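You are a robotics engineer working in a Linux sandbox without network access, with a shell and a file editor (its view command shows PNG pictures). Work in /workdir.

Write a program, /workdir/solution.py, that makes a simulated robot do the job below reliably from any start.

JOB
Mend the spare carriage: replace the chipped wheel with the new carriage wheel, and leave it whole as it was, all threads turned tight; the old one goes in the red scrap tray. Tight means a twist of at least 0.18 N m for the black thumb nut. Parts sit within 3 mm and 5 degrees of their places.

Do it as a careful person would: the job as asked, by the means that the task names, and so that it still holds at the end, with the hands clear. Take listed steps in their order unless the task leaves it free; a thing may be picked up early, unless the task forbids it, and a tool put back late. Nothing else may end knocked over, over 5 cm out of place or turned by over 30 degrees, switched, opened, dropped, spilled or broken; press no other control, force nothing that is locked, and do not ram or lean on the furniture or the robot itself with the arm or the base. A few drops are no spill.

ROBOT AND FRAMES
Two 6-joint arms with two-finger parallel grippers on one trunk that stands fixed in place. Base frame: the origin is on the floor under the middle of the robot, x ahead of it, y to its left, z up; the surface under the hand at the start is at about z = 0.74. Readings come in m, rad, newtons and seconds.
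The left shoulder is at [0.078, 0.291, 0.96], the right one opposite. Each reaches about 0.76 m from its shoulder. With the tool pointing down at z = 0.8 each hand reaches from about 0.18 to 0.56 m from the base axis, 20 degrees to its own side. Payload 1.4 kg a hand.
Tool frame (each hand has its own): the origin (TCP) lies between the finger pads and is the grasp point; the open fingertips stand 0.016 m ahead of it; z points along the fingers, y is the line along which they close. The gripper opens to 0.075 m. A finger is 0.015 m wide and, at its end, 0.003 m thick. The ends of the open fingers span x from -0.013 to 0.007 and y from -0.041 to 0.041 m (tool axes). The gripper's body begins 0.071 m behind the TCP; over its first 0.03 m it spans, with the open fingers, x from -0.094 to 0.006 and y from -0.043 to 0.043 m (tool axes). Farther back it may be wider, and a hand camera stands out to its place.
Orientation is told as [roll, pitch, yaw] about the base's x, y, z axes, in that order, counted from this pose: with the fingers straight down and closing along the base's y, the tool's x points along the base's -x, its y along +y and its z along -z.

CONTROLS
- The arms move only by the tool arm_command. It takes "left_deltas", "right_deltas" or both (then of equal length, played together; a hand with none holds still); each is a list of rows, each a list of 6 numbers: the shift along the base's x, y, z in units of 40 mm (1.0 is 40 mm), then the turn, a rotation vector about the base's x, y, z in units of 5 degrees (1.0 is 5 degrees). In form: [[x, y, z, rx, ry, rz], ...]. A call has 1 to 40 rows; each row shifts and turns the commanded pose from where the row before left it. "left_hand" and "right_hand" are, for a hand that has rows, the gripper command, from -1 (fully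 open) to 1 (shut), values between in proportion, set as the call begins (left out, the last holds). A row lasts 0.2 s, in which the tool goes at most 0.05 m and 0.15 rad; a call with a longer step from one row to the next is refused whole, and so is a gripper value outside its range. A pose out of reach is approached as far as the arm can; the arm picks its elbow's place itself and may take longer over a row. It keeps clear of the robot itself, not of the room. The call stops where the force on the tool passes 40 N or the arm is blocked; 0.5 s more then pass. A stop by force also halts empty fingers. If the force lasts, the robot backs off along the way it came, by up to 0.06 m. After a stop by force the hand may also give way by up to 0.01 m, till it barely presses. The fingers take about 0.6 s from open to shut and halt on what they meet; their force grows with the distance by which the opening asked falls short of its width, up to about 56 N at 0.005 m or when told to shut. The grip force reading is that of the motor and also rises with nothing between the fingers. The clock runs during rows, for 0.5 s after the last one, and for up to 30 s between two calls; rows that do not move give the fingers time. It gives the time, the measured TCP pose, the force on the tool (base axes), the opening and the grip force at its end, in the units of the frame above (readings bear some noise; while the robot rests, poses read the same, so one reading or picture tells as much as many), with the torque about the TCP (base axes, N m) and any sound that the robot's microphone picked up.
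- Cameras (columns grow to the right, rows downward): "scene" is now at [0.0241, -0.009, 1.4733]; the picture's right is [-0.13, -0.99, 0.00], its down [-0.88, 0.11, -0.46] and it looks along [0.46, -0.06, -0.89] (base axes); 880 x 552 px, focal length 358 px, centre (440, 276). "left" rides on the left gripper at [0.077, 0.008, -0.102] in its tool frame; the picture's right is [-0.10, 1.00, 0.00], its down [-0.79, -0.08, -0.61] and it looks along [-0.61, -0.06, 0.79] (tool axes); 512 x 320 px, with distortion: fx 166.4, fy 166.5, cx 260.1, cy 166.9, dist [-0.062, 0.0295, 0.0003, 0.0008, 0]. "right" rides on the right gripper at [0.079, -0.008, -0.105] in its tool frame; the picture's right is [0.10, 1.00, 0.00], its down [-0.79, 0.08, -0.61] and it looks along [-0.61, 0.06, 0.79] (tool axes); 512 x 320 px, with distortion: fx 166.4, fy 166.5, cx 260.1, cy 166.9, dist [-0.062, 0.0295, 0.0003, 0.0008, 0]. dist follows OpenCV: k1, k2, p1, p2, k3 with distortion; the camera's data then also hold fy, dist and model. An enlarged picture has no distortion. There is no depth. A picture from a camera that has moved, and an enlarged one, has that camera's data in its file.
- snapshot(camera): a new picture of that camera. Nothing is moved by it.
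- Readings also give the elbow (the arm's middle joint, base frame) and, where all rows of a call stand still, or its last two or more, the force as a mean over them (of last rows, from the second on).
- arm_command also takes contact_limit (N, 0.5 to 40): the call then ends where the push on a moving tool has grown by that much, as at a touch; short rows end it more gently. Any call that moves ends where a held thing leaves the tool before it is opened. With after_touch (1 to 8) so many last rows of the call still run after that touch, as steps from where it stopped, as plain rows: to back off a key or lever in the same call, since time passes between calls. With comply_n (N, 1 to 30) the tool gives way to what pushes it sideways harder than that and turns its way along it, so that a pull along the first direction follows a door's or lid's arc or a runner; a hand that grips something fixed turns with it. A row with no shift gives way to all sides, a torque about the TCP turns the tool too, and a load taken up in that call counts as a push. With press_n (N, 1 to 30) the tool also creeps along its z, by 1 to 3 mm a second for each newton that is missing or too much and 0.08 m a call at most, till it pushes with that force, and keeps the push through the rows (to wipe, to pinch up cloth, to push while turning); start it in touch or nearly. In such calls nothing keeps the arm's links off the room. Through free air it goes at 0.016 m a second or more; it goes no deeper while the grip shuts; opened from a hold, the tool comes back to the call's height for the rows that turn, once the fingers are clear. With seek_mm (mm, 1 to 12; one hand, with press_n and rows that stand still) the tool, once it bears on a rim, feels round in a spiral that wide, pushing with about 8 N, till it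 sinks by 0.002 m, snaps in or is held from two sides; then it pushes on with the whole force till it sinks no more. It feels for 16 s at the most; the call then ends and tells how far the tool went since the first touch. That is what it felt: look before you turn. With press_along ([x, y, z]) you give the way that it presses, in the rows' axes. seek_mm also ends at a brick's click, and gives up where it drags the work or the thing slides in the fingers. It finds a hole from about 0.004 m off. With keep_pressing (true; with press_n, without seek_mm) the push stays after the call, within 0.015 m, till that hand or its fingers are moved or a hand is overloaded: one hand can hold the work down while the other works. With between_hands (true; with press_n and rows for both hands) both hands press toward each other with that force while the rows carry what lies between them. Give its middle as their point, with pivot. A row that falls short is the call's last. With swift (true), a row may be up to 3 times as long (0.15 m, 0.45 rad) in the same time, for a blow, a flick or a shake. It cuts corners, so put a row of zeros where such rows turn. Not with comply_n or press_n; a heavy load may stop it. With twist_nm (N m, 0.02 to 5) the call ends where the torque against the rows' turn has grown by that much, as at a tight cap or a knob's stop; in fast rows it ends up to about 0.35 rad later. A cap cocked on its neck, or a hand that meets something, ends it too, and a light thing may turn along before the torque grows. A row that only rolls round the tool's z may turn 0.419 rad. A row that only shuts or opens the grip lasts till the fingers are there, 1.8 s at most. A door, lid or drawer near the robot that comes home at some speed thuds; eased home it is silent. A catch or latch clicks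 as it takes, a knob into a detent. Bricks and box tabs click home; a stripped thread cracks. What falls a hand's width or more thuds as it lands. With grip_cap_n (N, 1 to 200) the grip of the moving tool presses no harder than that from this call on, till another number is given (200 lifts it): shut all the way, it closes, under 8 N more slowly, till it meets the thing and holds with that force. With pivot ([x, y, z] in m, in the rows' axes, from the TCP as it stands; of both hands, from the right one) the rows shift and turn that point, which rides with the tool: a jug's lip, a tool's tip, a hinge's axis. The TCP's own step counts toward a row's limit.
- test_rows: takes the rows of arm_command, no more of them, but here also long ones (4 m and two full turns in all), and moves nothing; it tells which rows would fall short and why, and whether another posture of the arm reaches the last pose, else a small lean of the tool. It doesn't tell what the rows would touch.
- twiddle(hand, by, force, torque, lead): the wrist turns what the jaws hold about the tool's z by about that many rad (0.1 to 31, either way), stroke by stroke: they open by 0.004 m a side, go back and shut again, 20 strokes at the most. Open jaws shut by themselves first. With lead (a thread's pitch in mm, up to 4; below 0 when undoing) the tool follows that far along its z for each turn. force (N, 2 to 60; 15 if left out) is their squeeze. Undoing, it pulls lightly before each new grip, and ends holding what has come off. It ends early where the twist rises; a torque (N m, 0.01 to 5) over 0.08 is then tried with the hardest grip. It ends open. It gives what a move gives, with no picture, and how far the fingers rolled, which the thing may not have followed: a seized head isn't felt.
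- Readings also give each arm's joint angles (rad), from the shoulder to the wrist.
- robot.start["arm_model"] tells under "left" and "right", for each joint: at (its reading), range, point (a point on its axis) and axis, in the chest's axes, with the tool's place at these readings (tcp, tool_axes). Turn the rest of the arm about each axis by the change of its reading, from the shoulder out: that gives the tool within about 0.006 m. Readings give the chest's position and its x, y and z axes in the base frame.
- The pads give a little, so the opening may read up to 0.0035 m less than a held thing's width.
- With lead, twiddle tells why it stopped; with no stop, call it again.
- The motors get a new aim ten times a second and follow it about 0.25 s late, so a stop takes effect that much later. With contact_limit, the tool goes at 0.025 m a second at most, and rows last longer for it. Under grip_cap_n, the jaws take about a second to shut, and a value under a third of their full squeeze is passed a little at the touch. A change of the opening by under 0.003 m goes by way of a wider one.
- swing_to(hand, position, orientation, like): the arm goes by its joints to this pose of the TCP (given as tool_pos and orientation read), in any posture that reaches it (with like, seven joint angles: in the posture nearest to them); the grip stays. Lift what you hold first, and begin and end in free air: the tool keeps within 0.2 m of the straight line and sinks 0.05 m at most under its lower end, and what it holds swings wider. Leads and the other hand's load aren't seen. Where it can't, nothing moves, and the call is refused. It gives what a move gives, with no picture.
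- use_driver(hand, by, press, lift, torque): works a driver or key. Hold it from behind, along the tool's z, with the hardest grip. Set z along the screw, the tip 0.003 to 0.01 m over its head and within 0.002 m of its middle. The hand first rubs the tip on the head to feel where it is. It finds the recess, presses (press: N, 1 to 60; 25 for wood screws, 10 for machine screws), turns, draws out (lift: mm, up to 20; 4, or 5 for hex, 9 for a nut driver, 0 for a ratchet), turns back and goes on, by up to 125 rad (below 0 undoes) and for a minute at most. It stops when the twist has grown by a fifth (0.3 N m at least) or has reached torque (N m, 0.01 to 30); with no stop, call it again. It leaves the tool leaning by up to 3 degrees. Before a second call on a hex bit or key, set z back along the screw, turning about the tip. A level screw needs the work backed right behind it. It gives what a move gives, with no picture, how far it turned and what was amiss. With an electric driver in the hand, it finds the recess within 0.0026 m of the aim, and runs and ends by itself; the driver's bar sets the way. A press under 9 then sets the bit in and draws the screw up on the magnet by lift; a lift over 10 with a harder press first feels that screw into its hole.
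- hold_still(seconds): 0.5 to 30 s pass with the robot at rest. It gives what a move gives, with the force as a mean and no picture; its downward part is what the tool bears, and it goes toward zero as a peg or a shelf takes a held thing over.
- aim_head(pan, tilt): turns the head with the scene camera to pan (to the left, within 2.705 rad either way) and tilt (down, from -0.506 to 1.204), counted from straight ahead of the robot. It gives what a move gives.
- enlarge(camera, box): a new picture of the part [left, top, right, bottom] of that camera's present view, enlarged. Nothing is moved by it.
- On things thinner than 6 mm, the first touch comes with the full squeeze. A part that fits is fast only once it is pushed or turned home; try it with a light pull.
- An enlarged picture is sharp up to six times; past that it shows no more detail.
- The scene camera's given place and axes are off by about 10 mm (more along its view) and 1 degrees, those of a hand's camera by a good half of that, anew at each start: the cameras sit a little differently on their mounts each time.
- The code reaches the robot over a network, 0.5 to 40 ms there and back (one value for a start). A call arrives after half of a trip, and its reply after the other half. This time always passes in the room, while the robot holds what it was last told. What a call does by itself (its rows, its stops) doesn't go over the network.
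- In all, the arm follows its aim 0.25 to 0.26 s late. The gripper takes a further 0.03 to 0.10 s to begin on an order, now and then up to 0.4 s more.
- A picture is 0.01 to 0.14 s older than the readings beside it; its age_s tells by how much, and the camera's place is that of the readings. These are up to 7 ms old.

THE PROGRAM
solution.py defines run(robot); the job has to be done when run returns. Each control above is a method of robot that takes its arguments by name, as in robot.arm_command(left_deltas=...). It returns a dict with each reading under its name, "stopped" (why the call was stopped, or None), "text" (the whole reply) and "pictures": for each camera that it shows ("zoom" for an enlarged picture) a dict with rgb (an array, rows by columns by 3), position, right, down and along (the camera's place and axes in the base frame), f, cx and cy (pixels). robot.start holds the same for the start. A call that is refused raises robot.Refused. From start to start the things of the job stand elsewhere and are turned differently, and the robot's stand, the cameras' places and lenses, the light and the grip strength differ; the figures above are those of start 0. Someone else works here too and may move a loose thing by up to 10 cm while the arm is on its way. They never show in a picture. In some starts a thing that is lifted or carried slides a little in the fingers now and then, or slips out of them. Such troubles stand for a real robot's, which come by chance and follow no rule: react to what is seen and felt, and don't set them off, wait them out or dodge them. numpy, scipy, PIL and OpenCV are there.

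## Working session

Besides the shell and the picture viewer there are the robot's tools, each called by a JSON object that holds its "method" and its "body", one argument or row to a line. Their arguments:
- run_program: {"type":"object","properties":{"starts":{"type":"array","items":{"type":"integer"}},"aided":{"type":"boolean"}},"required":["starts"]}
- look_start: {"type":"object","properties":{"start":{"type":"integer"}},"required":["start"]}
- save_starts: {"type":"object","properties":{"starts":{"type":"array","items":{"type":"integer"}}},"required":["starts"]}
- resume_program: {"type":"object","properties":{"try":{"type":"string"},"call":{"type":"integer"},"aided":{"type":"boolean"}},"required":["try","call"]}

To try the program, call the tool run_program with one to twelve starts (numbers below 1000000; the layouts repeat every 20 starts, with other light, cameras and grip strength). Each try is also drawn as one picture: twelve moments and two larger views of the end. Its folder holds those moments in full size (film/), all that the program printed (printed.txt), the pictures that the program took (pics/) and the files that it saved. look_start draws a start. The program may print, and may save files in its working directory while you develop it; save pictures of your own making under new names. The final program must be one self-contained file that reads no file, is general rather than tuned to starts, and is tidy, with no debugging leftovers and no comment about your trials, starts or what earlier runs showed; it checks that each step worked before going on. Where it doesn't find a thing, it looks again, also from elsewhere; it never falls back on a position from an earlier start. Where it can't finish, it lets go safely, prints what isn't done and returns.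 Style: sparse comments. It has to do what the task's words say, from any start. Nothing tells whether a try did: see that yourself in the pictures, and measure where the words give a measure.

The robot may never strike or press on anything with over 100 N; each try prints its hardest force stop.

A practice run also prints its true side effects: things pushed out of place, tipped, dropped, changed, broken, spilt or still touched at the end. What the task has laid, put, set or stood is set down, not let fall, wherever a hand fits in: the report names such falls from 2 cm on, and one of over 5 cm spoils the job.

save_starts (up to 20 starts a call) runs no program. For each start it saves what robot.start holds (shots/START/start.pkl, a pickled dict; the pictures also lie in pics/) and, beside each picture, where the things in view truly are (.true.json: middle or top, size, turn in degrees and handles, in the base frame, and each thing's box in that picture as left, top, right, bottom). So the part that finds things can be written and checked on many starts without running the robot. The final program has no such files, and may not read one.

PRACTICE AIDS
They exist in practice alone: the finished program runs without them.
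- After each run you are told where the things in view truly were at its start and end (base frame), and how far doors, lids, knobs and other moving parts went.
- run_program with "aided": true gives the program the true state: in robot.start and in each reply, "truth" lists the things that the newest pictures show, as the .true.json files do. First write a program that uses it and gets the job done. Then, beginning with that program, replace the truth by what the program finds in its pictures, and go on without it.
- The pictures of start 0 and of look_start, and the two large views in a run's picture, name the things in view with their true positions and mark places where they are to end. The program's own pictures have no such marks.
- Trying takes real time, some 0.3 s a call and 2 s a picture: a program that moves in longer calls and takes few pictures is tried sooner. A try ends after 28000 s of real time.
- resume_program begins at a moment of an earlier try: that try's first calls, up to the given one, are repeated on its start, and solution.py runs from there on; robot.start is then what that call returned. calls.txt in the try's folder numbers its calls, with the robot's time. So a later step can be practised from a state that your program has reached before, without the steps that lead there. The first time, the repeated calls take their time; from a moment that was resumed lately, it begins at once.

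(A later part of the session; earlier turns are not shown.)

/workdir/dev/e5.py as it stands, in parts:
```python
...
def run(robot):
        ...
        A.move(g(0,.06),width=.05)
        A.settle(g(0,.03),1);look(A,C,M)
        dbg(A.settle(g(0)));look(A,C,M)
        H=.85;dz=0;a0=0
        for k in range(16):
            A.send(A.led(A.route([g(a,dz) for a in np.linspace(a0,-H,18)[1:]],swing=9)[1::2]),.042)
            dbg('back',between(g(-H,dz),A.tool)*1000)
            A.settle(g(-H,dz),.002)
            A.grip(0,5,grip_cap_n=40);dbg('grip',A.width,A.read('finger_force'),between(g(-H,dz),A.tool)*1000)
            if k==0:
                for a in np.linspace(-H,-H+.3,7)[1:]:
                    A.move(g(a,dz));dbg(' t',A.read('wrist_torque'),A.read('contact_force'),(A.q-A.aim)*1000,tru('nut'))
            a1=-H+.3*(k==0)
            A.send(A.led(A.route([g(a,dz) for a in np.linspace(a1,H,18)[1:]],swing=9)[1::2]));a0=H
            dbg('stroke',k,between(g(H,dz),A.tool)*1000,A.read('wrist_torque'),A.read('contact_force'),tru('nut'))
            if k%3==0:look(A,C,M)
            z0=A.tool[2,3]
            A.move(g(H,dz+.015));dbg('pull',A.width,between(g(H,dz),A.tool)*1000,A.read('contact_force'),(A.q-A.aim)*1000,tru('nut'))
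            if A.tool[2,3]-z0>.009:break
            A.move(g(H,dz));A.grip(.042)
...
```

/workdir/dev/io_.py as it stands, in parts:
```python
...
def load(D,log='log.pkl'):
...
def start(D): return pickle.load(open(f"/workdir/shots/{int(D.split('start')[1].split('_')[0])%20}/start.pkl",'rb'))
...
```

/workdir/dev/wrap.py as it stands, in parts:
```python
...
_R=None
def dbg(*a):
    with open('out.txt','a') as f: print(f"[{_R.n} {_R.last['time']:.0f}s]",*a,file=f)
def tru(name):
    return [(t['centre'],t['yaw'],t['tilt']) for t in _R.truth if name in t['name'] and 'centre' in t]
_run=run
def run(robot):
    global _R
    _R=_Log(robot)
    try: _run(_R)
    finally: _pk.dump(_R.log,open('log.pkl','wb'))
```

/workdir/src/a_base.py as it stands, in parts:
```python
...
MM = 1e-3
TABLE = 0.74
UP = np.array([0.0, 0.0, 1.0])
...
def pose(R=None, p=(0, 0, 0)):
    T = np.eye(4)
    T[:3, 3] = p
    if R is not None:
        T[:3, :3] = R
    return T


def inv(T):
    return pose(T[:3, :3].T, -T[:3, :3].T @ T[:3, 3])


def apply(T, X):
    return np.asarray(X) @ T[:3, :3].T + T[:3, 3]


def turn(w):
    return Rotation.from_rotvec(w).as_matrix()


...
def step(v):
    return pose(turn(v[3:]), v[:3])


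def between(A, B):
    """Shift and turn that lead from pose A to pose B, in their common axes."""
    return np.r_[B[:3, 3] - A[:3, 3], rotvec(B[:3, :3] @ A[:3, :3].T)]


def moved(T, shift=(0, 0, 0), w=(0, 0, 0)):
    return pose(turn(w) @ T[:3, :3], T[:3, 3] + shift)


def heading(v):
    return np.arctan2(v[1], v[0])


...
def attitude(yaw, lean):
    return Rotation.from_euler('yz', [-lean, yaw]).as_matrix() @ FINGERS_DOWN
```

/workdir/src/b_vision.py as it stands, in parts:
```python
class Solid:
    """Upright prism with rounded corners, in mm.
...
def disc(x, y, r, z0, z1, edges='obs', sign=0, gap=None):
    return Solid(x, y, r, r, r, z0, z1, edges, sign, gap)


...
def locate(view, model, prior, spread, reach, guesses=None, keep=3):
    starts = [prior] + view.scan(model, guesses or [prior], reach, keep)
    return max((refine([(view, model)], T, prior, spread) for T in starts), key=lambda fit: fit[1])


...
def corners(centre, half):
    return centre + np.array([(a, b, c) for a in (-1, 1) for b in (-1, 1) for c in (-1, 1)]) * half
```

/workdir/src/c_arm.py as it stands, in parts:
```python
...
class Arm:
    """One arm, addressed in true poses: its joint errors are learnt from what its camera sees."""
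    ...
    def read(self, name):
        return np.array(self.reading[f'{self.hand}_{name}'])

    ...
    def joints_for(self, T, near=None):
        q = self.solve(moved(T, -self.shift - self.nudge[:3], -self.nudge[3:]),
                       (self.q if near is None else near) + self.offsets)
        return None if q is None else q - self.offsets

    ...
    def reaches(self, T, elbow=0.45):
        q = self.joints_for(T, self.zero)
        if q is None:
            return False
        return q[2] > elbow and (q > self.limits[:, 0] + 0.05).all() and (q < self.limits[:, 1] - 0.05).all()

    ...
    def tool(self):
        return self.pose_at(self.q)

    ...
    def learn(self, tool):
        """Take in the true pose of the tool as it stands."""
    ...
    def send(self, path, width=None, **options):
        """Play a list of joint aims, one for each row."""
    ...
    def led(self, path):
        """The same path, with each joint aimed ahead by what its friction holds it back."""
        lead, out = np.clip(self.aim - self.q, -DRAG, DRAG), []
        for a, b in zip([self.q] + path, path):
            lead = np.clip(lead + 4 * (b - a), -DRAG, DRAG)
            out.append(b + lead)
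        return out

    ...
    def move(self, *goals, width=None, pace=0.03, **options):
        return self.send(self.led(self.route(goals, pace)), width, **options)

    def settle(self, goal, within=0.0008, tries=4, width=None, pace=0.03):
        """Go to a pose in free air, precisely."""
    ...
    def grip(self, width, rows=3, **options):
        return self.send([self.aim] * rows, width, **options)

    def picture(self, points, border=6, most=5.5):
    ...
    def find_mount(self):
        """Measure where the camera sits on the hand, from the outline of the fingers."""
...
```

```bash
cd /workdir && cat > dev/e7.py <<'E'
PINS = [(58 * a, 36 * b) for a in (-1, 1) for b in (-1, 1)]
BASE = [Solid(0, 0, 94.9, 65, 8, 0, 17.6, 't'), Solid(0, 0, 69.6, 45.7, 8, 17.6, 25.4, 'ob', 1)]
BASE += [disc(84 * a, 54 * b, r, 18.5, 18.5, 't', s) for a in (-1, 1) for b in (-1, 1) for r, s in ((3.5, 0), (1.3, 1))]
def wheel(x,y,z): return [disc(x,y,19.3,z+2,z+12.1,'ob',1)]
def chipped(x,y,z): return [disc(x,y,19.3,z+2,z+12.1,'')]
def plate(x,y,z): return [Solid(0,0,67.9,44.85,8,z-.5,z+6,'ob'),Solid(0,0,13.7,7.76,2,z+6,z+28.8)]+[disc(a,b,5.1,z+6,z+6,'t',1) for a,b in PINS]
def collar(x,y,z): return [disc(x,y,10.84,z,z+9,'')]
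def nut(x,y,z): return [disc(x,y,14,z,z+28,'')]
class Part:
    def __init__(s,name,shape,width,low,seat):
        s.name,s.shape,s.width,s.low,s.seat,s.on=name,shape,width*MM,low*MM,np.array(seat,float),True
TIPS=np.array([(6.5,0,15.6),(-5.6,0,14.8)])*MM
def grasp(P,yaw,lean,low):
    R=attitude(yaw,lean);p=P-R@[0,0,.008];p[2]=P[2]+low-(TIPS@R[2]).min()
    return pose(R,p)
class Job:
    def __init__(s,robot):
        s.robot=robot;tr=robot.start['truth']
        c=[t for t in tr if 'cover' in t['name']][0]['centre']
        a=np.sqrt(.5);u,v=round((c[0]-c[1])*a,2),round((c[0]+c[1])*a,2)
        s.C=C=pose(turn([0,0,-np.pi/4]),[(u+v)*a,(v-u)*a,0.74])
        s.nuts=[Part('nut',nut,27,3,(x,0,62)) for x in (-50,50)]
        s.collars=[Part('collar',collar,22,2,(x,0,53)) for x in (-50,50)]
        s.plate=Part('cover',plate,16,9,(0,0,47))
        s.wheels=[Part('carriage wheel',wheel,39,2,(*p,32)) for p in PINS]
        s.old=Part('chipped',chipped,39,2,(*PINS[0],32));s.new=s.wheels[0];s.new.on=False
        s.parts=s.nuts+s.collars+[s.plate,s.old]+s.wheels
        B=Arm(robot,'right');s.A=A=Arm(robot,'left')
        B.move(pose(attitude(-.7,0),[.22,-.44,1.]))
        A.move(pose(attitude(.9,0),[.19,.47,1.]))
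        robot.aim_head(pan=0.15,tilt=1.03)
        robot.snapshot(camera='scene')
        s.new.place=np.array([t[0] for t in tru('carriage wheel') if t[0][2]<.76][0])-[0,0,.007]
        robot.enlarge(camera='scene',box=[200,126,680,426])
        spots=[apply(C,[x,y,0]) for x,y in ((-.16,.0),(-.16,.06),(-.16,-.06),(-.22,.0),(-.22,.06),(-.22,-.06),(-.22,-.12),(-.16,-.12))]
        spots=[p for p in spots if np.linalg.norm(p-s.new.place)>.065]
        for p,x in zip(s.nuts+s.collars+[s.old],spots):p.place=x
        s.plate.place=apply(C,[-.17,.15,0])
        A.move(pose(attitude(-.3,.1),[.3,.28,.88]))
        m0=A.mount;dbg(A.find_mount(),between(m0,A.mount)*1000)
        A.move(pose(attitude(heading(C[:3,3]-A.base),.3),apply(C,[-.07,0,.17])));A.grip(.04,2)
        s.look(True)
    def look(s,first=False):
        A,C=s.A,s.C
        M=BASE+[x for p in s.parts if p.on for x in p.shape(*p.seat)]
        v=A.picture(apply(C,corners([0,0,.03],[.095,.065,.02])),25 if first else 4)
        T0=inv(A.camera)@C
        if first:
            gs=[moved(T0@step([0,0,0,0,0,a]),T0[:3,3]*k) for a in (-.12,-.06,0,.06,.12) for k in (-.08,-.04,0,.04,.08)]
            T,q=locate(v,M,T0,[.02]*3+[.1]*3,75,gs,4)
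        else: T,q=locate(v,M,T0,[.002]*3+[.005]*3,15)
        t=C@inv(T)@inv(A.mount); dbg('look',round(q,2),between(A.tool,t)*1000)
        if q>.55 and (first or np.abs(between(A.tool,t)[:3]).max()<.008):A.learn(t)
        note('look',A,on=[p.on for p in s.parts])
    def shot(s,tag,p,P):
        s.A.picture(corners(P+[0,0,.008],[.07,.07,.01] if p is s.plate else [.018,.018,.012]),3)
        note(tag+' '+p.name,s.A,P=P,on=[p.on for p in s.parts])
    def yaw(s,p,P): return -np.pi/4 if p is s.plate else heading(P-s.A.base)
    def lean(s,p,*Ps):
        for lean in np.arange(.2,1,.04):
            if all(s.A.reaches(grasp(P+[0,0,dz],s.yaw(p,P),lean,p.low),.95) for P in Ps for dz in (0,.03)): return lean
    def travel(s,T,**kw):
        A=s.A;top=TABLE+.125;a=A.tool
        A.move(moved(a,UP*max(0,top-a[2,3])),moved(T,UP*max(0,top-T[2,3])),T,**kw)
    def strokes(s,p,P):
        A=s.A;yaw=s.yaw(p,P)
        g=lambda a,dz=0:grasp(P+[0,0,dz],yaw+a,p.lean,p.low)
        H=max(h for h in np.arange(.5,1.55,.1) if all(A.reaches(g(k*h,.02),.6) for k in (-1,1)))
        def arc(a,b,z0,z1,rate):
            q=A.q;out=[];n=int(np.ceil(abs(b-a)/rate))
            for t in np.clip((np.arange(n+1)+.5)/n,0,1):
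                q=A.joints_for(g(a+(b-a)*t,z0+(z1-z0)*t),q);out.append(q)
            return out
        return g,H,arc
    def unscrew(s,p):
        A=s.A;P=apply(s.C,p.seat*MM);p.lean=s.lean(p,P);g,H,arc=s.strokes(p,P);dbg('lean',p.lean,H)
        s.travel(g(-H,.03),width=.046);A.grip(.046,1);s.look()
        A.settle(g(-H),.0015,2);dz=0;rise=1.25e-3*H/np.pi
        for k in range(50):
            e=between(g(-H,dz),A.tool)*1000
            path=arc(-H,H,dz,dz+rise,.24);dz+=rise
            r=A.send([A.aim]*3+A.led(path+[A.joints_for(g(H,dz+.014),path[-1])]),0,swift=True)
            up=A.tool[2,3]-g(H,dz)[2,3]
            dbg('undo',k,round((k+1)*H/np.pi,2),e[:3],between(g(H,dz),A.tool)[:3]*1000,A.width,A.read('contact_force'),tru('nut'))
            if up-e[2]/1000>.009:break
            A.send(A.led([path[-1]]*2+arc(H,-H,dz,dz,.3)),.044,swift=True)
            if np.abs(between(g(-H,dz),A.tool)[:3]).max()>.003:A.settle(g(-H,dz),1)
        p.turns=(k+1)*H/np.pi;p.dz=dz;p.low+=e[2]/1000
        A.move(g(H,.04));A.move(g(0,.04));p.on=False;s.look();s.shot('held',p,P+[0,0,.03])
        s.park(p)
    def park(s,p):
        A=s.A;T=grasp(p.place,s.yaw(p,p.place),p.lean,p.low)
        s.travel(moved(T,UP*.015))
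        A.move(moved(T,-UP*.007),pace=.005);dbg('down',between(T,A.tool)*1000,A.width,A.read('contact_force'),tru(p.name),p.place*1000)
        s.shot('down',p,p.place);p.place=p.place+between(T,A.tool)[:3]*[1,1,0]
        A.send([A.q]);A.grip(p.width+.016);A.move(moved(T,UP*.04));s.shot('left',p,p.place);dbg(tru(p.name))
    def take_off(s,p):
        A=s.A;P=apply(s.C,p.seat*MM);p.lean=s.lean(p,P);T=grasp(P,s.yaw(p,P),p.lean,p.low)
        s.travel(moved(T,UP*.04),width=p.width+.014);A.settle(moved(T,UP*.035),1);s.look();s.shot('above',p,P)
        A.settle(moved(T,UP*.015),.001,2);A.move(T,pace=.005);dbg('at',between(T,A.tool)*1000,A.read('contact_force'));s.shot('around',p,P)
        A.grip(0,4);dbg('grip',A.width,between(T,A.tool)*1000,tru(p.name));p.low+=between(T,A.tool)[2]
        s.look();s.shot('gripped',p,P)
        A.move(moved(T,UP*.045),pace=.006);p.on=False;dbg('lifted',A.width,between(T,A.tool)*1000,A.read('contact_force'),tru(p.name))
        s.shot('held',p,P+[0,0,.045])
        s.park(p)
    def pick(s,p,low):
        A=s.A;P=p.place;p.low=low*MM;p.lean=s.lean(p,P,apply(s.C,p.seat*MM));T=grasp(P,s.yaw(p,P),p.lean,p.low)
        s.travel(moved(T,UP*.04),width=p.width+.02);A.grip(p.width+.02,1);s.shot('over',p,P);dbg('over',P*1000,tru(p.name))
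        t=min((np.array(t[0]) for t in tru(p.name) or [(P,)]),key=lambda t:np.linalg.norm(t-P))
        if np.linalg.norm((t-P)[:2])>.008:
            dbg('MOVED');P=np.r_[t[:2],TABLE];T=grasp(P,s.yaw(p,P),p.lean,p.low);s.travel(moved(T,UP*.04))
        A.settle(moved(T,UP*.004),.001,3);A.move(T,pace=.004);s.shot('taround',p,P)
        A.grip(0,4);e=between(T,A.tool);dbg('grip',A.width,e*1000,tru(p.name));p.low+=e[2];s.shot('tgripped',p,P)
    def put_on(s,p,h):
        A=s.A;P=apply(s.C,p.seat*MM);T=grasp(P,s.yaw(p,P),p.lean,p.low)
        s.travel(moved(T,UP*(h+.008)));A.grip(0,1)
        if p is not s.plate:s.look()
        s.shot('hover',p,P+[0,0,h])
        t=min((np.array(t[0]) for t in tru(p.name)),key=lambda t:np.linalg.norm((t-P)[:2]))
        off=(t-P-between(T,A.tool)[:3])*[1,1,0];dbg('hold error',off*1000,tru(p.name))
        if np.linalg.norm(off)>.002:T=moved(T,-off)
        dbg(A.settle(moved(T,UP*h),.0008,3),between(T,A.tool)*1000,P*1000,tru(p.name))
        z=getattr(p,'dz',0)
        A.move(moved(T,UP*(z-.005)),pace=.004);dbg('put',between(T,A.tool)*1000,A.read('contact_force'),tru(p.name))
        for r in (.004,.008,.012):
            if A.tool[2,3]-T[2,3]<z+.002 and r>.004:break
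            zz=A.tool[2,3]-T[2,3]-.006
            A.send([A.joints_for(moved(T,[r*np.cos(a),r*np.sin(a),zz])) for a in np.arange(12)*.8]+[A.joints_for(moved(T,UP*zz))])
            A.move(moved(T,UP*(z-.005)),pace=.004);dbg('wiggled',r,between(T,A.tool)*1000,A.read('contact_force'),tru(p.name))
        s.shot('put',p,P+[0,0,z])
        if z:return
        A.send([A.q]);A.grip(p.width+.012);A.move(moved(T,UP*.04));p.on=True;s.look();dbg('left',P*1000,tru(p.name))
    def screw(s,p,cap,top):
        A=s.A;P=apply(s.C,p.seat*MM);g,H,arc=s.strokes(p,P);rise=1.25e-3*H/np.pi
        dz=A.tool[2,3]-g(0)[2,3]
        def rep(tag,T): dbg(tag,between(T,A.tool)*1000,A.width,A.read('finger_force'),A.read('contact_force'),A.read('wrist_torque'),(A.q-A.aim)[5]*1000,tru('nut'))
        A.send(A.led(arc(0,H,dz-.004,dz-.004,.14)));rep('backturn',g(H))
        A.send(A.led(arc(H,-H,dz-.004,dz-.004,.14)));rep('first',g(-H));dz-=rise
        A.move(g(-H,dz+.012));rep('pull',g(-H));A.move(g(-H,dz-.003));p.low=.003
        for k in range(int(p.turns*np.pi/H)+3):
            A.send([A.q]*2+A.led(arc(-H,H,dz,dz,.3)),.044,swift=True,grip_cap_n=cap)
            if np.abs(between(g(H,dz),A.tool)[:3]).max()>.003:A.settle(g(H,dz),1)
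            A.send([A.aim]*4+A.led(arc(H,-H,dz-.001,dz-rise-.001,.24)),0,swift=True);dz=max(0,dz-rise)
            rep(f'do {k}',g(-H))
        A.send([A.q]*2+A.led(arc(-H,.2,0,0,.3)),.044,swift=True,grip_cap_n=200);A.settle(g(.2),.001,2);A.grip(0,4);rep('t',g(.2))
        for a in np.arange(.18,-.8,-.02):
            A.move(g(a));rep(f't {a:.2f}',g(a))
            if abs(A.read('wrist_torque')[2])>top:break
        A.send([A.q]);A.grip(.045);A.move(g(0,.04));p.on=True;s.look();dbg(tru('nut'))
def run(robot):
    J=Job(robot);rng=np.random.default_rng(int(J.new.place[0]*1000+J.new.place[1]*3000))
    for p in J.nuts:J.unscrew(p)
    for p in J.collars+[J.plate,J.old]:J.take_off(p)
    J.pick(J.new,2);J.put_on(J.new,.03)
    J.pick(J.plate,9);J.put_on(J.plate,.036)
    for p in J.collars[::-1]:J.pick(p,2);J.put_on(p,.03)
    for p in J.nuts[::-1]:
        cap,top=rng.choice([8,12,18,25]),rng.choice([.4,.7,1.2]);dbg('cap',cap,'top',top)
        J.pick(p,3);J.put_on(p,.022);J.screw(p,float(cap),top)
E
python3 - <<'E'
s=open('dev/wrap.py').read()
s=s.replace("_run=run","_N=[]\ndef note(tag,A,**k): _N.append(dict(n=_R.n,tag=tag,tool=A.tool,mount=A.mount,width=A.width,hand=A.hand,**k))\n_run=run")
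s=s.replace("finally: _pk.dump(_R.log,open('log.pkl','wb'))","except Exception:\n        import traceback;dbg(traceback.format_exc());raise\n    finally: _pk.dump(_R.log,open('log.pkl','wb'));_pk.dump(_N,open('notes.pkl','wb'))")
open('dev/wrap.py','w').write(s)
import json
for i in range(20):
    T=json.load(open(f'shots/{i}/pics/000_scene.true.json'))['things']
    for c in ('left','right'): T+=json.load(open(f'shots/{i}/pics/000_{c}.true.json'))['things']
    print(i,[t['centre'][:2] for t in T if 'cover' in t['name']][:1],[t['centre'][:2] for t in T if t['name']=='carriage wheel' and t['centre'][2]<.76][:1],[(t['top'][:2],t['yaw']) for t in T if 'top' in t and 'tray' in t['name']][:1])
E
cat src/a_base.py src/b_vision.py src/c_arm.py dev/e7.py dev/wrap.py > solution.py
```

```text
0 [[0.41, 0.057]] [[0.267, 0.101]] [([0.578, -0.086], -35.0)]
1 [[0.481, 0.057]] [[0.494, 0.24]] [([0.656, -0.028], -25.0)]
2 [[0.481, 0.127]] [[0.36, 0.083]] [([0.566, 0.308], -31.0)]
3 [[0.481, 0.127]] [[0.326, 0.105]] [([0.644, 0.051], -24.0)]
4 [[0.41, 0.057]] [[0.298, 0.206]] [([0.564, -0.027], -40.0)]
5 [[0.445, 0.021]] [[0.514, 0.128]] [([0.665, -0.065], -31.0)]
6 [[0.481, 0.127]] [[0.4, 0.453]] [([0.724, 0.088], -64.0)]
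7 [[0.41, 0.057]] [[0.487, 0.193]] [([0.61, -0.019], -40.0)]
8 [[0.445, 0.092]] [[0.512, 0.232]] [([0.655, 0.023], -52.0)]
9 [[0.445, 0.021]] [[0.343, -0.082]] [([0.585, 0.078], 41.0)]
10 [[0.445, 0.092]] [[0.332, 0.212]] [([0.591, -0.052], -46.0)]
11 [[0.445, 0.021]] [[0.501, 0.233]] [([0.588, -0.114], -39.0)]
12 [[0.481, 0.127]] [[0.543, 0.288]] [([0.717, 0.083], -53.0)]
13 [[0.445, 0.021]] [[0.516, 0.215]] [([0.584, -0.149], -52.0)]
14 [[0.445, 0.021]] [[0.534, 0.115]] [([0.594, -0.13], -62.0)]
15 [[0.41, 0.057]] [[0.239, 0.166]] [([0.544, 0.137], 129.0)]
16 [[0.445, 0.092]] [[0.358, 0.354]] [([0.666, 0.028], -77.0)]
17 [[0.481, 0.057]] [[0.387, 0.157]] [([0.701, -0.002], -66.0)]
18 [[0.445, 0.092]] [[0.278, 0.152]] [([0.711, 0.029], -44.0)]
19 [[0.41, 0.057]] [[0.483, 0.242]] [([0.553, -0.092], -37.0)]
```

{"method": "run_program", "body": {
  "starts": [0,2,4,14,15,17,18],
  "aided": true
}}

```text
start 0: the program crashed; ended at 422 s after 231 calls; force stops 1, the hardest at 40 N; side effects: none; picture: runs/010_start0/film.png
truly, at the start (base frame, m): carriage wheel middle [0.267, 0.101, 0.747], turned 104.0 degrees; carriage wheel middle [0.426, -0.01, 0.779], turned -45.0 degrees; carriage wheel middle [0.477, 0.041, 0.779], turned -45.0 degrees; carriage wheel middle [0.395, 0.123, 0.779], turned -45.0 degrees; carriage cover plate middle [0.41, 0.057, 0.802], turned -45.0 degrees; black thumb nut middle [0.375, 0.092, 0.81], turned -45.0 degrees; black thumb nut middle [0.445, 0.021, 0.81], turned -45.0 degrees; chipped wheel middle [0.344, 0.072, 0.779], turned -45.0 degrees; red scrap tray top [0.578, -0.086, 0.744], turned -35.0 degrees; letter y cutout middle [0.207, 0.394, 0.748], turned -51.0 degrees; red scrap tray middle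 [0.578, -0.086, 0.755], turned -35.0 degrees; letter o cutout middle [0.262, 0.448, 0.748], turned -50.0 degrees; letter a cutout middle [0.157, 0.444, 0.748], turned -35.0 degrees; letter m cutout middle [0.316, 0.503, 0.748], turned -41.0 degrees; leaflet middle [0.629, 0.36, 0.873], turned -33.0 degrees; letter c cutout middle [0.211, 0.499, 0.748], turned -57.0 degrees
truly, at the end (base frame, m): carriage wheel middle [0.344, 0.073, 0.779], turned 97.0 degrees; carriage wheel middle [0.426, -0.01, 0.779], turned -45.0 degrees; carriage wheel middle [0.477, 0.041, 0.779], turned -45.0 degrees; carriage wheel middle [0.395, 0.123, 0.779], turned -45.0 degrees; carriage cover plate middle [0.411, 0.057, 0.802], turned -45.0 degrees; brass collar middle [0.257, 0.211, 0.744], turned -20.0 degrees; brass collar middle [0.297, 0.252, 0.744], turned -19.0 degrees; black thumb nut middle [0.309, 0.22, 0.748], turned -42.0 degrees; black thumb nut middle [0.34, 0.208, 0.748], turned -36.0 degrees; chipped wheel middle [0.215, 0.17, 0.747], turned -46.0 degrees; red scrap tray top [0.578, -0.086, 0.744], turned -35.0 degrees; red scrap tray middle [0.578, -0.086, 0.755], turned -35.0 degrees; leaflet middle [0.629, 0.36, 0.873], turned -33.0 degrees; letter y cutout middle [0.207, 0.394, 0.748], turned -51.0 degrees
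Traceback (most recent call last):
  File "solution.py", line 678, in run
    try: _run(_R)
         ~~~~^^^^
  File "solution.py", line 644, in run
    for p in J.collars[::-1]:J.pick(p,2);J.put_on(p,.03)
                                         ~~~~~~~~^^^^^^^
  File "solution.py", line 607, in put_on
    t=min((np.array(t[0]) for t in tru(p.name)),key=lambda t:np.linalg.norm((t-P)[:2]))
ValueError: min() iterable argument is empty

start 2: the program crashed; ended at 125 s after 45 calls; force stops 0; side effects: none; picture: runs/010_start2/film.png
truly, at the start (base frame, m): carriage wheel middle [0.36, 0.083, 0.747], turned -167.0 degrees; carriage wheel middle [0.496, 0.061, 0.779], turned -45.0 degrees; carriage wheel middle [0.547, 0.112, 0.779], turned -45.0 degrees; carriage wheel middle [0.465, 0.194, 0.779], turned -45.0 degrees; carriage cover plate middle [0.481, 0.127, 0.802], turned -45.0 degrees; black thumb nut middle [0.445, 0.163, 0.81], turned -45.0 degrees; black thumb nut middle [0.516, 0.092, 0.81], turned -45.0 degrees; chipped wheel middle [0.414, 0.143, 0.779], turned -45.0 degrees; red scrap tray top [0.566, 0.308, 0.744], turned -31.0 degrees; letter y cutout middle [0.278, 0.465, 0.748], turned -51.0 degrees; red scrap tray middle [0.566, 0.308, 0.755], turned -31.0 degrees; letter o cutout middle [0.332, 0.519, 0.748], turned -50.0 degrees; letter a cutout middle [0.228, 0.515, 0.748], turned -35.0 degrees; letter c cutout middle [0.282, 0.569, 0.748], turned -57.0 degrees; letter m cutout middle [0.387, 0.574, 0.748], turned -41.0 degrees; short frame strip middle [0.239, 0.617, 0.746], turned 45.0 degrees
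truly, at the end (base frame, m): carriage wheel middle [0.36, 0.083, 0.747], turned -167.0 degrees; carriage wheel middle [0.496, 0.061, 0.779], turned -45.0 degrees; carriage wheel middle [0.547, 0.112, 0.779], turned -45.0 degrees; carriage wheel middle [0.465, 0.194, 0.779], turned -45.0 degrees; carriage cover plate middle [0.481, 0.127, 0.802], turned -45.0 degrees; brass collar middle [0.445, 0.163, 0.797], turned -45.0 degrees; brass collar middle [0.516, 0.092, 0.797], turned -45.0 degrees; black thumb nut middle [0.445, 0.163, 0.818], turned 8.0 degrees; black thumb nut middle [0.516, 0.092, 0.81], turned -45.0 degrees; chipped wheel middle [0.414, 0.143, 0.779], turned -45.0 degrees; red scrap tray top [0.566, 0.308, 0.744], turned -31.0 degrees; red scrap tray middle [0.566, 0.308, 0.755], turned -31.0 degrees; letter y cutout middle [0.278, 0.465, 0.748], turned -51.0 degrees; letter o cutout middle [0.332, 0.519, 0.748], turned -50.0 degrees; leaflet middle [0.809, 0.384, 0.873], turned -46.0 degrees; letter m cutout middle [0.387, 0.574, 0.748], turned -41.0 degrees
Traceback (most recent call last):
  File "solution.py", line 678, in run
    try: _run(_R)
         ~~~~^^^^
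  File "solution.py", line 640, in run
    for p in J.nuts:J.unscrew(p)
                    ~~~~~~~~~^^^
  File "solution.py", line 574, in unscrew
    A.send(A.led([path[-1]]*2+arc(H,-H,dz,dz,.3)),.044,swift=True)
    ~~~~~~^^^^^^^^^^^^^^^^^^^^^^^^^^^^^^^^^^^^^^^^^^^^^^^^^^^^^^^^
  File "solution.py", line 408, in send
    reply = self.call('arm_command', **options)
  File "solution.py", line 393, in call
    self.reading = getattr(self.robot, name)(**options)
                   ~~~~~~~~~~~~~~~~~~~~~~~~~^^^^^^^^^^^
  File "solution.py", line 657, in f
    r=getattr(s._r,name)(**kw);s.n+=1
Refused: row 1 steps farther than a row can; nothing moved

start 4: the program crashed; ended at 349 s after 172 calls; force stops 0; side effects: cr worn is still touched; picture: runs/010_start4/film.png
truly, at the start (base frame, m): carriage wheel middle [0.298, 0.206, 0.747], turned -44.0 degrees; carriage wheel middle [0.426, -0.01, 0.779], turned -45.0 degrees; carriage wheel middle [0.477, 0.041, 0.779], turned -45.0 degrees; carriage wheel middle [0.395, 0.123, 0.779], turned -45.0 degrees; carriage cover plate middle [0.41, 0.057, 0.802], turned -45.0 degrees; black thumb nut middle [0.375, 0.092, 0.81], turned -45.0 degrees; black thumb nut middle [0.445, 0.021, 0.81], turned -45.0 degrees; chipped wheel middle [0.344, 0.072, 0.779], turned -45.0 degrees; red scrap tray top [0.564, -0.027, 0.744], turned -40.0 degrees; letter y cutout middle [0.207, 0.394, 0.748], turned -51.0 degrees; letter o cutout middle [0.262, 0.448, 0.748], turned -50.0 degrees; leaflet middle [0.591, 0.393, 0.873], turned -61.0 degrees; letter m cutout middle [0.316, 0.503, 0.748], turned -41.0 degrees; letter a cutout middle [0.157, 0.444, 0.748], turned -35.0 degrees; red scrap tray middle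 [0.564, -0.027, 0.755], turned -40.0 degrees; letter c cutout middle [0.211, 0.499, 0.748], turned -57.0 degrees
truly, at the end (base frame, m): carriage wheel middle [0.298, 0.206, 0.747], turned -44.0 degrees; carriage wheel middle [0.426, -0.01, 0.779], turned -45.0 degrees; carriage wheel middle [0.477, 0.041, 0.779], turned -45.0 degrees; carriage wheel middle [0.395, 0.123, 0.779], turned -45.0 degrees; carriage cover plate middle [0.393, 0.281, 0.755], turned -45.0 degrees; brass collar middle [0.188, 0.128, 0.744], turned -66.0 degrees; brass collar middle [0.212, 0.086, 0.744], turned -63.0 degrees; black thumb nut middle [0.251, 0.129, 0.748], turned -57.0 degrees; black thumb nut middle [0.219, 0.17, 0.748], turned -60.0 degrees; chipped wheel middle [0.341, 0.075, 0.817], turned -45.0 degrees; red scrap tray top [0.564, -0.027, 0.744], turned -40.0 degrees; red scrap tray middle [0.564, -0.027, 0.755], turned -40.0 degrees; letter y cutout middle [0.207, 0.394, 0.748], turned -51.0 degrees; letter o cutout middle [0.262, 0.448, 0.748], turned -50.0 degrees; leaflet middle [0.591, 0.393, 0.873], turned -61.0 degrees; letter a cutout middle [0.157, 0.444, 0.748], turned -35.0 degrees
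Traceback (most recent call last):
  File "solution.py", line 678, in run
    try: _run(_R)
         ~~~~^^^^
  File "solution.py", line 641, in run
    for p in J.collars+[J.plate,J.old]:J.take_off(p)
                                       ~~~~~~~~~~^^^
  File "solution.py", line 593, in take_off
    s.park(p)
    ~~~~~~^^^
  File "solution.py", line 580, in park
    A=s.A;T=grasp(p.place,s.yaw(p,p.place),p.lean,p.low)
                  ^^^^^^^
AttributeError: 'Part' object has no attribute 'place'

start 14: the program crashed; ended at 455 s after 242 calls; force stops 0; side effects: none; picture: runs/010_start14/film.png
truly, at the start (base frame, m): carriage wheel middle [0.534, 0.115, 0.747], turned -163.0 degrees; carriage wheel middle [0.461, -0.045, 0.779], turned -45.0 degrees; carriage wheel middle [0.43, 0.088, 0.779], turned -45.0 degrees; carriage cover plate middle [0.445, 0.021, 0.802], turned -45.0 degrees; black thumb nut middle [0.41, 0.057, 0.81], turned -45.0 degrees; black thumb nut middle [0.481, -0.014, 0.81], turned -45.0 degrees; chipped wheel middle [0.379, 0.037, 0.779], turned -45.0 degrees; red scrap tray top [0.594, -0.13, 0.744], turned -62.0 degrees; letter y cutout middle [0.242, 0.359, 0.748], turned -51.0 degrees; letter o cutout middle [0.297, 0.413, 0.748], turned -50.0 degrees; red scrap tray middle [0.594, -0.13, 0.755], turned -62.0 degrees; letter a cutout middle [0.192, 0.409, 0.748], turned -35.0 degrees; letter m cutout middle [0.351, 0.467, 0.748], turned -41.0 degrees; letter c cutout middle [0.247, 0.463, 0.748], turned -57.0 degrees
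truly, at the end (base frame, m): carriage wheel middle [0.379, 0.037, 0.779], turned 179.0 degrees; carriage wheel middle [0.461, -0.045, 0.779], turned -45.0 degrees; carriage wheel middle [0.512, 0.006, 0.779], turned -45.0 degrees; carriage wheel middle [0.43, 0.088, 0.779], turned -45.0 degrees; carriage cover plate middle [0.446, 0.021, 0.802], turned -45.0 degrees; brass collar middle [0.287, 0.094, 0.744], turned -52.0 degrees; brass collar middle [0.285, 0.175, 0.744], turned -36.0 degrees; black thumb nut middle [0.331, 0.132, 0.748], turned -51.0 degrees; black thumb nut middle [0.37, 0.18, 0.748], turned -17.0 degrees; chipped wheel middle [0.33, 0.219, 0.747], turned -23.0 degrees; red scrap tray top [0.594, -0.13, 0.744], turned -62.0 degrees; red scrap tray middle [0.594, -0.13, 0.755], turned -62.0 degrees; leaflet middle [0.742, 0.324, 0.873], turned -44.0 degrees
Traceback (most recent call last):
  File "solution.py", line 678, in run
    try: _run(_R)
         ~~~~^^^^
  File "solution.py", line 644, in run
    for p in J.collars[::-1]:J.pick(p,2);J.put_on(p,.03)
                                         ~~~~~~~~^^^^^^^
  File "solution.py", line 607, in put_on
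    t=min((np.array(t[0]) for t in tru(p.name)),key=lambda t:np.linalg.norm((t-P)[:2]))
ValueError: min() iterable argument is empty

start 15: the program crashed; ended at 347 s after 170 calls; force stops 0; side effects: cr worn is still touched; picture: runs/010_start15/film.png
truly, at the start (base frame, m): carriage wheel middle [0.239, 0.166, 0.747], turned -144.0 degrees; carriage wheel middle [0.426, -0.01, 0.779], turned -45.0 degrees; carriage wheel middle [0.477, 0.041, 0.779], turned -45.0 degrees; carriage wheel middle [0.395, 0.123, 0.779], turned -45.0 degrees; carriage cover plate middle [0.41, 0.057, 0.802], turned -45.0 degrees; black thumb nut middle [0.375, 0.092, 0.81], turned -45.0 degrees; black thumb nut middle [0.445, 0.021, 0.81], turned -45.0 degrees; chipped wheel middle [0.344, 0.072, 0.779], turned -45.0 degrees; red scrap tray top [0.544, 0.137, 0.744], turned 129.0 degrees; letter y cutout middle [0.207, 0.394, 0.748], turned -51.0 degrees; letter o cutout middle [0.262, 0.448, 0.748], turned -50.0 degrees; red scrap tray middle [0.544, 0.137, 0.755], turned 129.0 degrees; letter a cutout middle [0.157, 0.444, 0.748], turned -35.0 degrees; letter c cutout middle [0.211, 0.499, 0.748], turned -57.0 degrees; letter m cutout middle [0.316, 0.503, 0.748], turned -41.0 degrees
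truly, at the end (base frame, m): carriage wheel middle [0.239, 0.166, 0.747], turned -144.0 degrees; carriage wheel middle [0.426, -0.01, 0.779], turned -45.0 degrees; carriage wheel middle [0.477, 0.041, 0.779], turned -45.0 degrees; carriage wheel middle [0.395, 0.123, 0.779], turned -45.0 degrees; carriage cover plate middle [0.395, 0.281, 0.755], turned -45.0 degrees; brass collar middle [0.21, 0.089, 0.744], turned -64.0 degrees; black thumb nut middle [0.339, 0.216, 0.748], turned -43.0 degrees; black thumb nut middle [0.295, 0.252, 0.748], turned -23.0 degrees; chipped wheel middle [0.343, 0.073, 0.819], turned -45.0 degrees; red scrap tray top [0.544, 0.137, 0.744], turned 129.0 degrees; red scrap tray middle [0.544, 0.137, 0.755], turned 129.0 degrees; letter y cutout middle [0.207, 0.394, 0.748], turned -51.0 degrees; letter o cutout middle [0.262, 0.448, 0.748], turned -50.0 degrees; letter a cutout middle [0.157, 0.444, 0.748], turned -35.0 degrees; leaflet middle [0.636, 0.389, 0.873], turned -62.0 degrees; letter m cutout middle [0.316, 0.503, 0.748], turned -41.0 degrees
Traceback (most recent call last):
  File "solution.py", line 678, in run
    try: _run(_R)
         ~~~~^^^^
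  File "solution.py", line 641, in run
    for p in J.collars+[J.plate,J.old]:J.take_off(p)
                                       ~~~~~~~~~~^^^
  File "solution.py", line 593, in take_off
    s.park(p)
    ~~~~~~^^^
  File "solution.py", line 580, in park
    A=s.A;T=grasp(p.place,s.yaw(p,p.place),p.lean,p.low)
                  ^^^^^^^
AttributeError: 'Part' object has no attribute 'place'

start 17: the program crashed; ended at 469 s after 251 calls; force stops 0; side effects: none; picture: runs/010_start17/film.png
truly, at the start (base frame, m): carriage wheel middle [0.387, 0.157, 0.747], turned 32.0 degrees; carriage wheel middle [0.496, -0.01, 0.779], turned -45.0 degrees; carriage wheel middle [0.547, 0.041, 0.779], turned -45.0 degrees; carriage wheel middle [0.465, 0.123, 0.779], turned -45.0 degrees; carriage cover plate middle [0.481, 0.057, 0.802], turned -45.0 degrees; black thumb nut middle [0.445, 0.092, 0.81], turned -45.0 degrees; black thumb nut middle [0.516, 0.021, 0.81], turned -45.0 degrees; chipped wheel middle [0.414, 0.072, 0.779], turned -45.0 degrees; red scrap tray top [0.701, -0.002, 0.744], turned -66.0 degrees; letter y cutout middle [0.278, 0.394, 0.748], turned -51.0 degrees; letter o cutout middle [0.332, 0.448, 0.748], turned -50.0 degrees; letter a cutout middle [0.228, 0.444, 0.748], turned -35.0 degrees; letter c cutout middle [0.282, 0.499, 0.748], turned -57.0 degrees; letter m cutout middle [0.387, 0.503, 0.748], turned -41.0 degrees
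truly, at the end (base frame, m): carriage wheel middle [0.414, 0.072, 0.779], turned 20.0 degrees; carriage wheel middle [0.496, -0.01, 0.779], turned -45.0 degrees; carriage wheel middle [0.547, 0.041, 0.779], turned -45.0 degrees; carriage wheel middle [0.465, 0.123, 0.779], turned -45.0 degrees; carriage cover plate middle [0.481, 0.056, 0.802], turned -45.0 degrees; brass collar middle [0.365, 0.251, 0.744], turned -25.0 degrees; brass collar middle [0.279, 0.169, 0.744], turned -43.0 degrees; black thumb nut middle [0.114, 0.235, 0.748], turned 29.0 degrees; black thumb nut middle [0.324, 0.21, 0.748], turned -105.0 degrees; chipped wheel middle [0.232, 0.138, 0.747], turned -56.0 degrees; red scrap tray top [0.701, -0.002, 0.744], turned -66.0 degrees; red scrap tray middle [0.701, -0.002, 0.755], turned -66.0 degrees; leaflet middle [0.769, 0.318, 0.873], turned -47.0 degrees
Traceback (most recent call last):
  File "solution.py", line 678, in run
    try: _run(_R)
         ~~~~^^^^
  File "solution.py", line 644, in run
    for p in J.collars[::-1]:J.pick(p,2);J.put_on(p,.03)
                                         ~~~~~~~~^^^^^^^
  File "solution.py", line 607, in put_on
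    t=min((np.array(t[0]) for t in tru(p.name)),key=lambda t:np.linalg.norm((t-P)[:2]))
ValueError: min() iterable argument is empty

start 18: the program crashed; ended at 507 s after 287 calls; force stops 2, the hardest at 46 N; side effects: cr nut1 is still touched; picture: runs/010_start18/film.png
truly, at the start (base frame, m): carriage wheel middle [0.278, 0.152, 0.747], turned -2.0 degrees; carriage wheel middle [0.461, 0.026, 0.779], turned -45.0 degrees; carriage wheel middle [0.43, 0.158, 0.779], turned -45.0 degrees; carriage cover plate middle [0.445, 0.092, 0.802], turned -45.0 degrees; black thumb nut middle [0.41, 0.127, 0.81], turned -45.0 degrees; black thumb nut middle [0.481, 0.057, 0.81], turned -45.0 degrees; chipped wheel middle [0.379, 0.108, 0.779], turned -45.0 degrees; red scrap tray top [0.711, 0.029, 0.744], turned -44.0 degrees; letter y cutout middle [0.242, 0.429, 0.748], turned -51.0 degrees; letter o cutout middle [0.297, 0.484, 0.748], turned -50.0 degrees; letter a cutout middle [0.192, 0.479, 0.748], turned -35.0 degrees; letter m cutout middle [0.351, 0.538, 0.748], turned -41.0 degrees; letter c cutout middle [0.247, 0.534, 0.748], turned -57.0 degrees; leaflet middle [0.68, 0.414, 0.873], turned -33.0 degrees
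truly, at the end (base frame, m): carriage wheel middle [0.2, 0.201, 0.747], turned -2.0 degrees; carriage wheel middle [0.461, 0.026, 0.779], turned -45.0 degrees; carriage wheel middle [0.512, 0.076, 0.779], turned -45.0 degrees; carriage wheel middle [0.43, 0.158, 0.779], turned -45.0 degrees; carriage cover plate middle [0.445, 0.093, 0.802], turned -45.0 degrees; brass collar middle [0.409, 0.128, 0.797], turned -45.0 degrees; brass collar middle [0.481, 0.056, 0.797], turned -45.0 degrees; black thumb nut middle [0.329, 0.203, 0.748], turned -46.0 degrees; black thumb nut middle [0.481, 0.057, 0.818], turned -59.0 degrees; chipped wheel middle [0.379, 0.108, 0.779], turned -87.0 degrees; red scrap tray top [0.711, 0.029, 0.744], turned -44.0 degrees; red scrap tray middle [0.711, 0.029, 0.755], turned -44.0 degrees; leaflet middle [0.68, 0.414, 0.873], turned -33.0 degrees; letter y cutout middle [0.242, 0.429, 0.748], turned -51.0 degrees
Traceback (most recent call last):
  File "solution.py", line 678, in run
    try: _run(_R)
         ~~~~^^^^
  File "solution.py", line 647, in run
    J.pick(p,3);J.put_on(p,.022);J.screw(p,float(cap),top)
                                 ~~~~~~~^^^^^^^^^^^^^^^^^^
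  File "solution.py", line 626, in screw
    A.send(A.led(arc(H,-H,dz-.004,dz-.004,.14)));rep('first',g(-H));dz-=rise
    ~~~~~~^^^^^^^^^^^^^^^^^^^^^^^^^^^^^^^^^^^^^^
  File "solution.py", line 408, in send
    reply = self.call('arm_command', **options)
  File "solution.py", line 393, in call
    self.reading = getattr(self.robot, name)(**options)
                   ~~~~~~~~~~~~~~~~~~~~~~~~~^^^^^^^^^^^
  File "solution.py", line 657, in f
    r=getattr(s._r,name)(**kw);s.n+=1
Refused: row 1 steps farther than a row can; nothing moved
```

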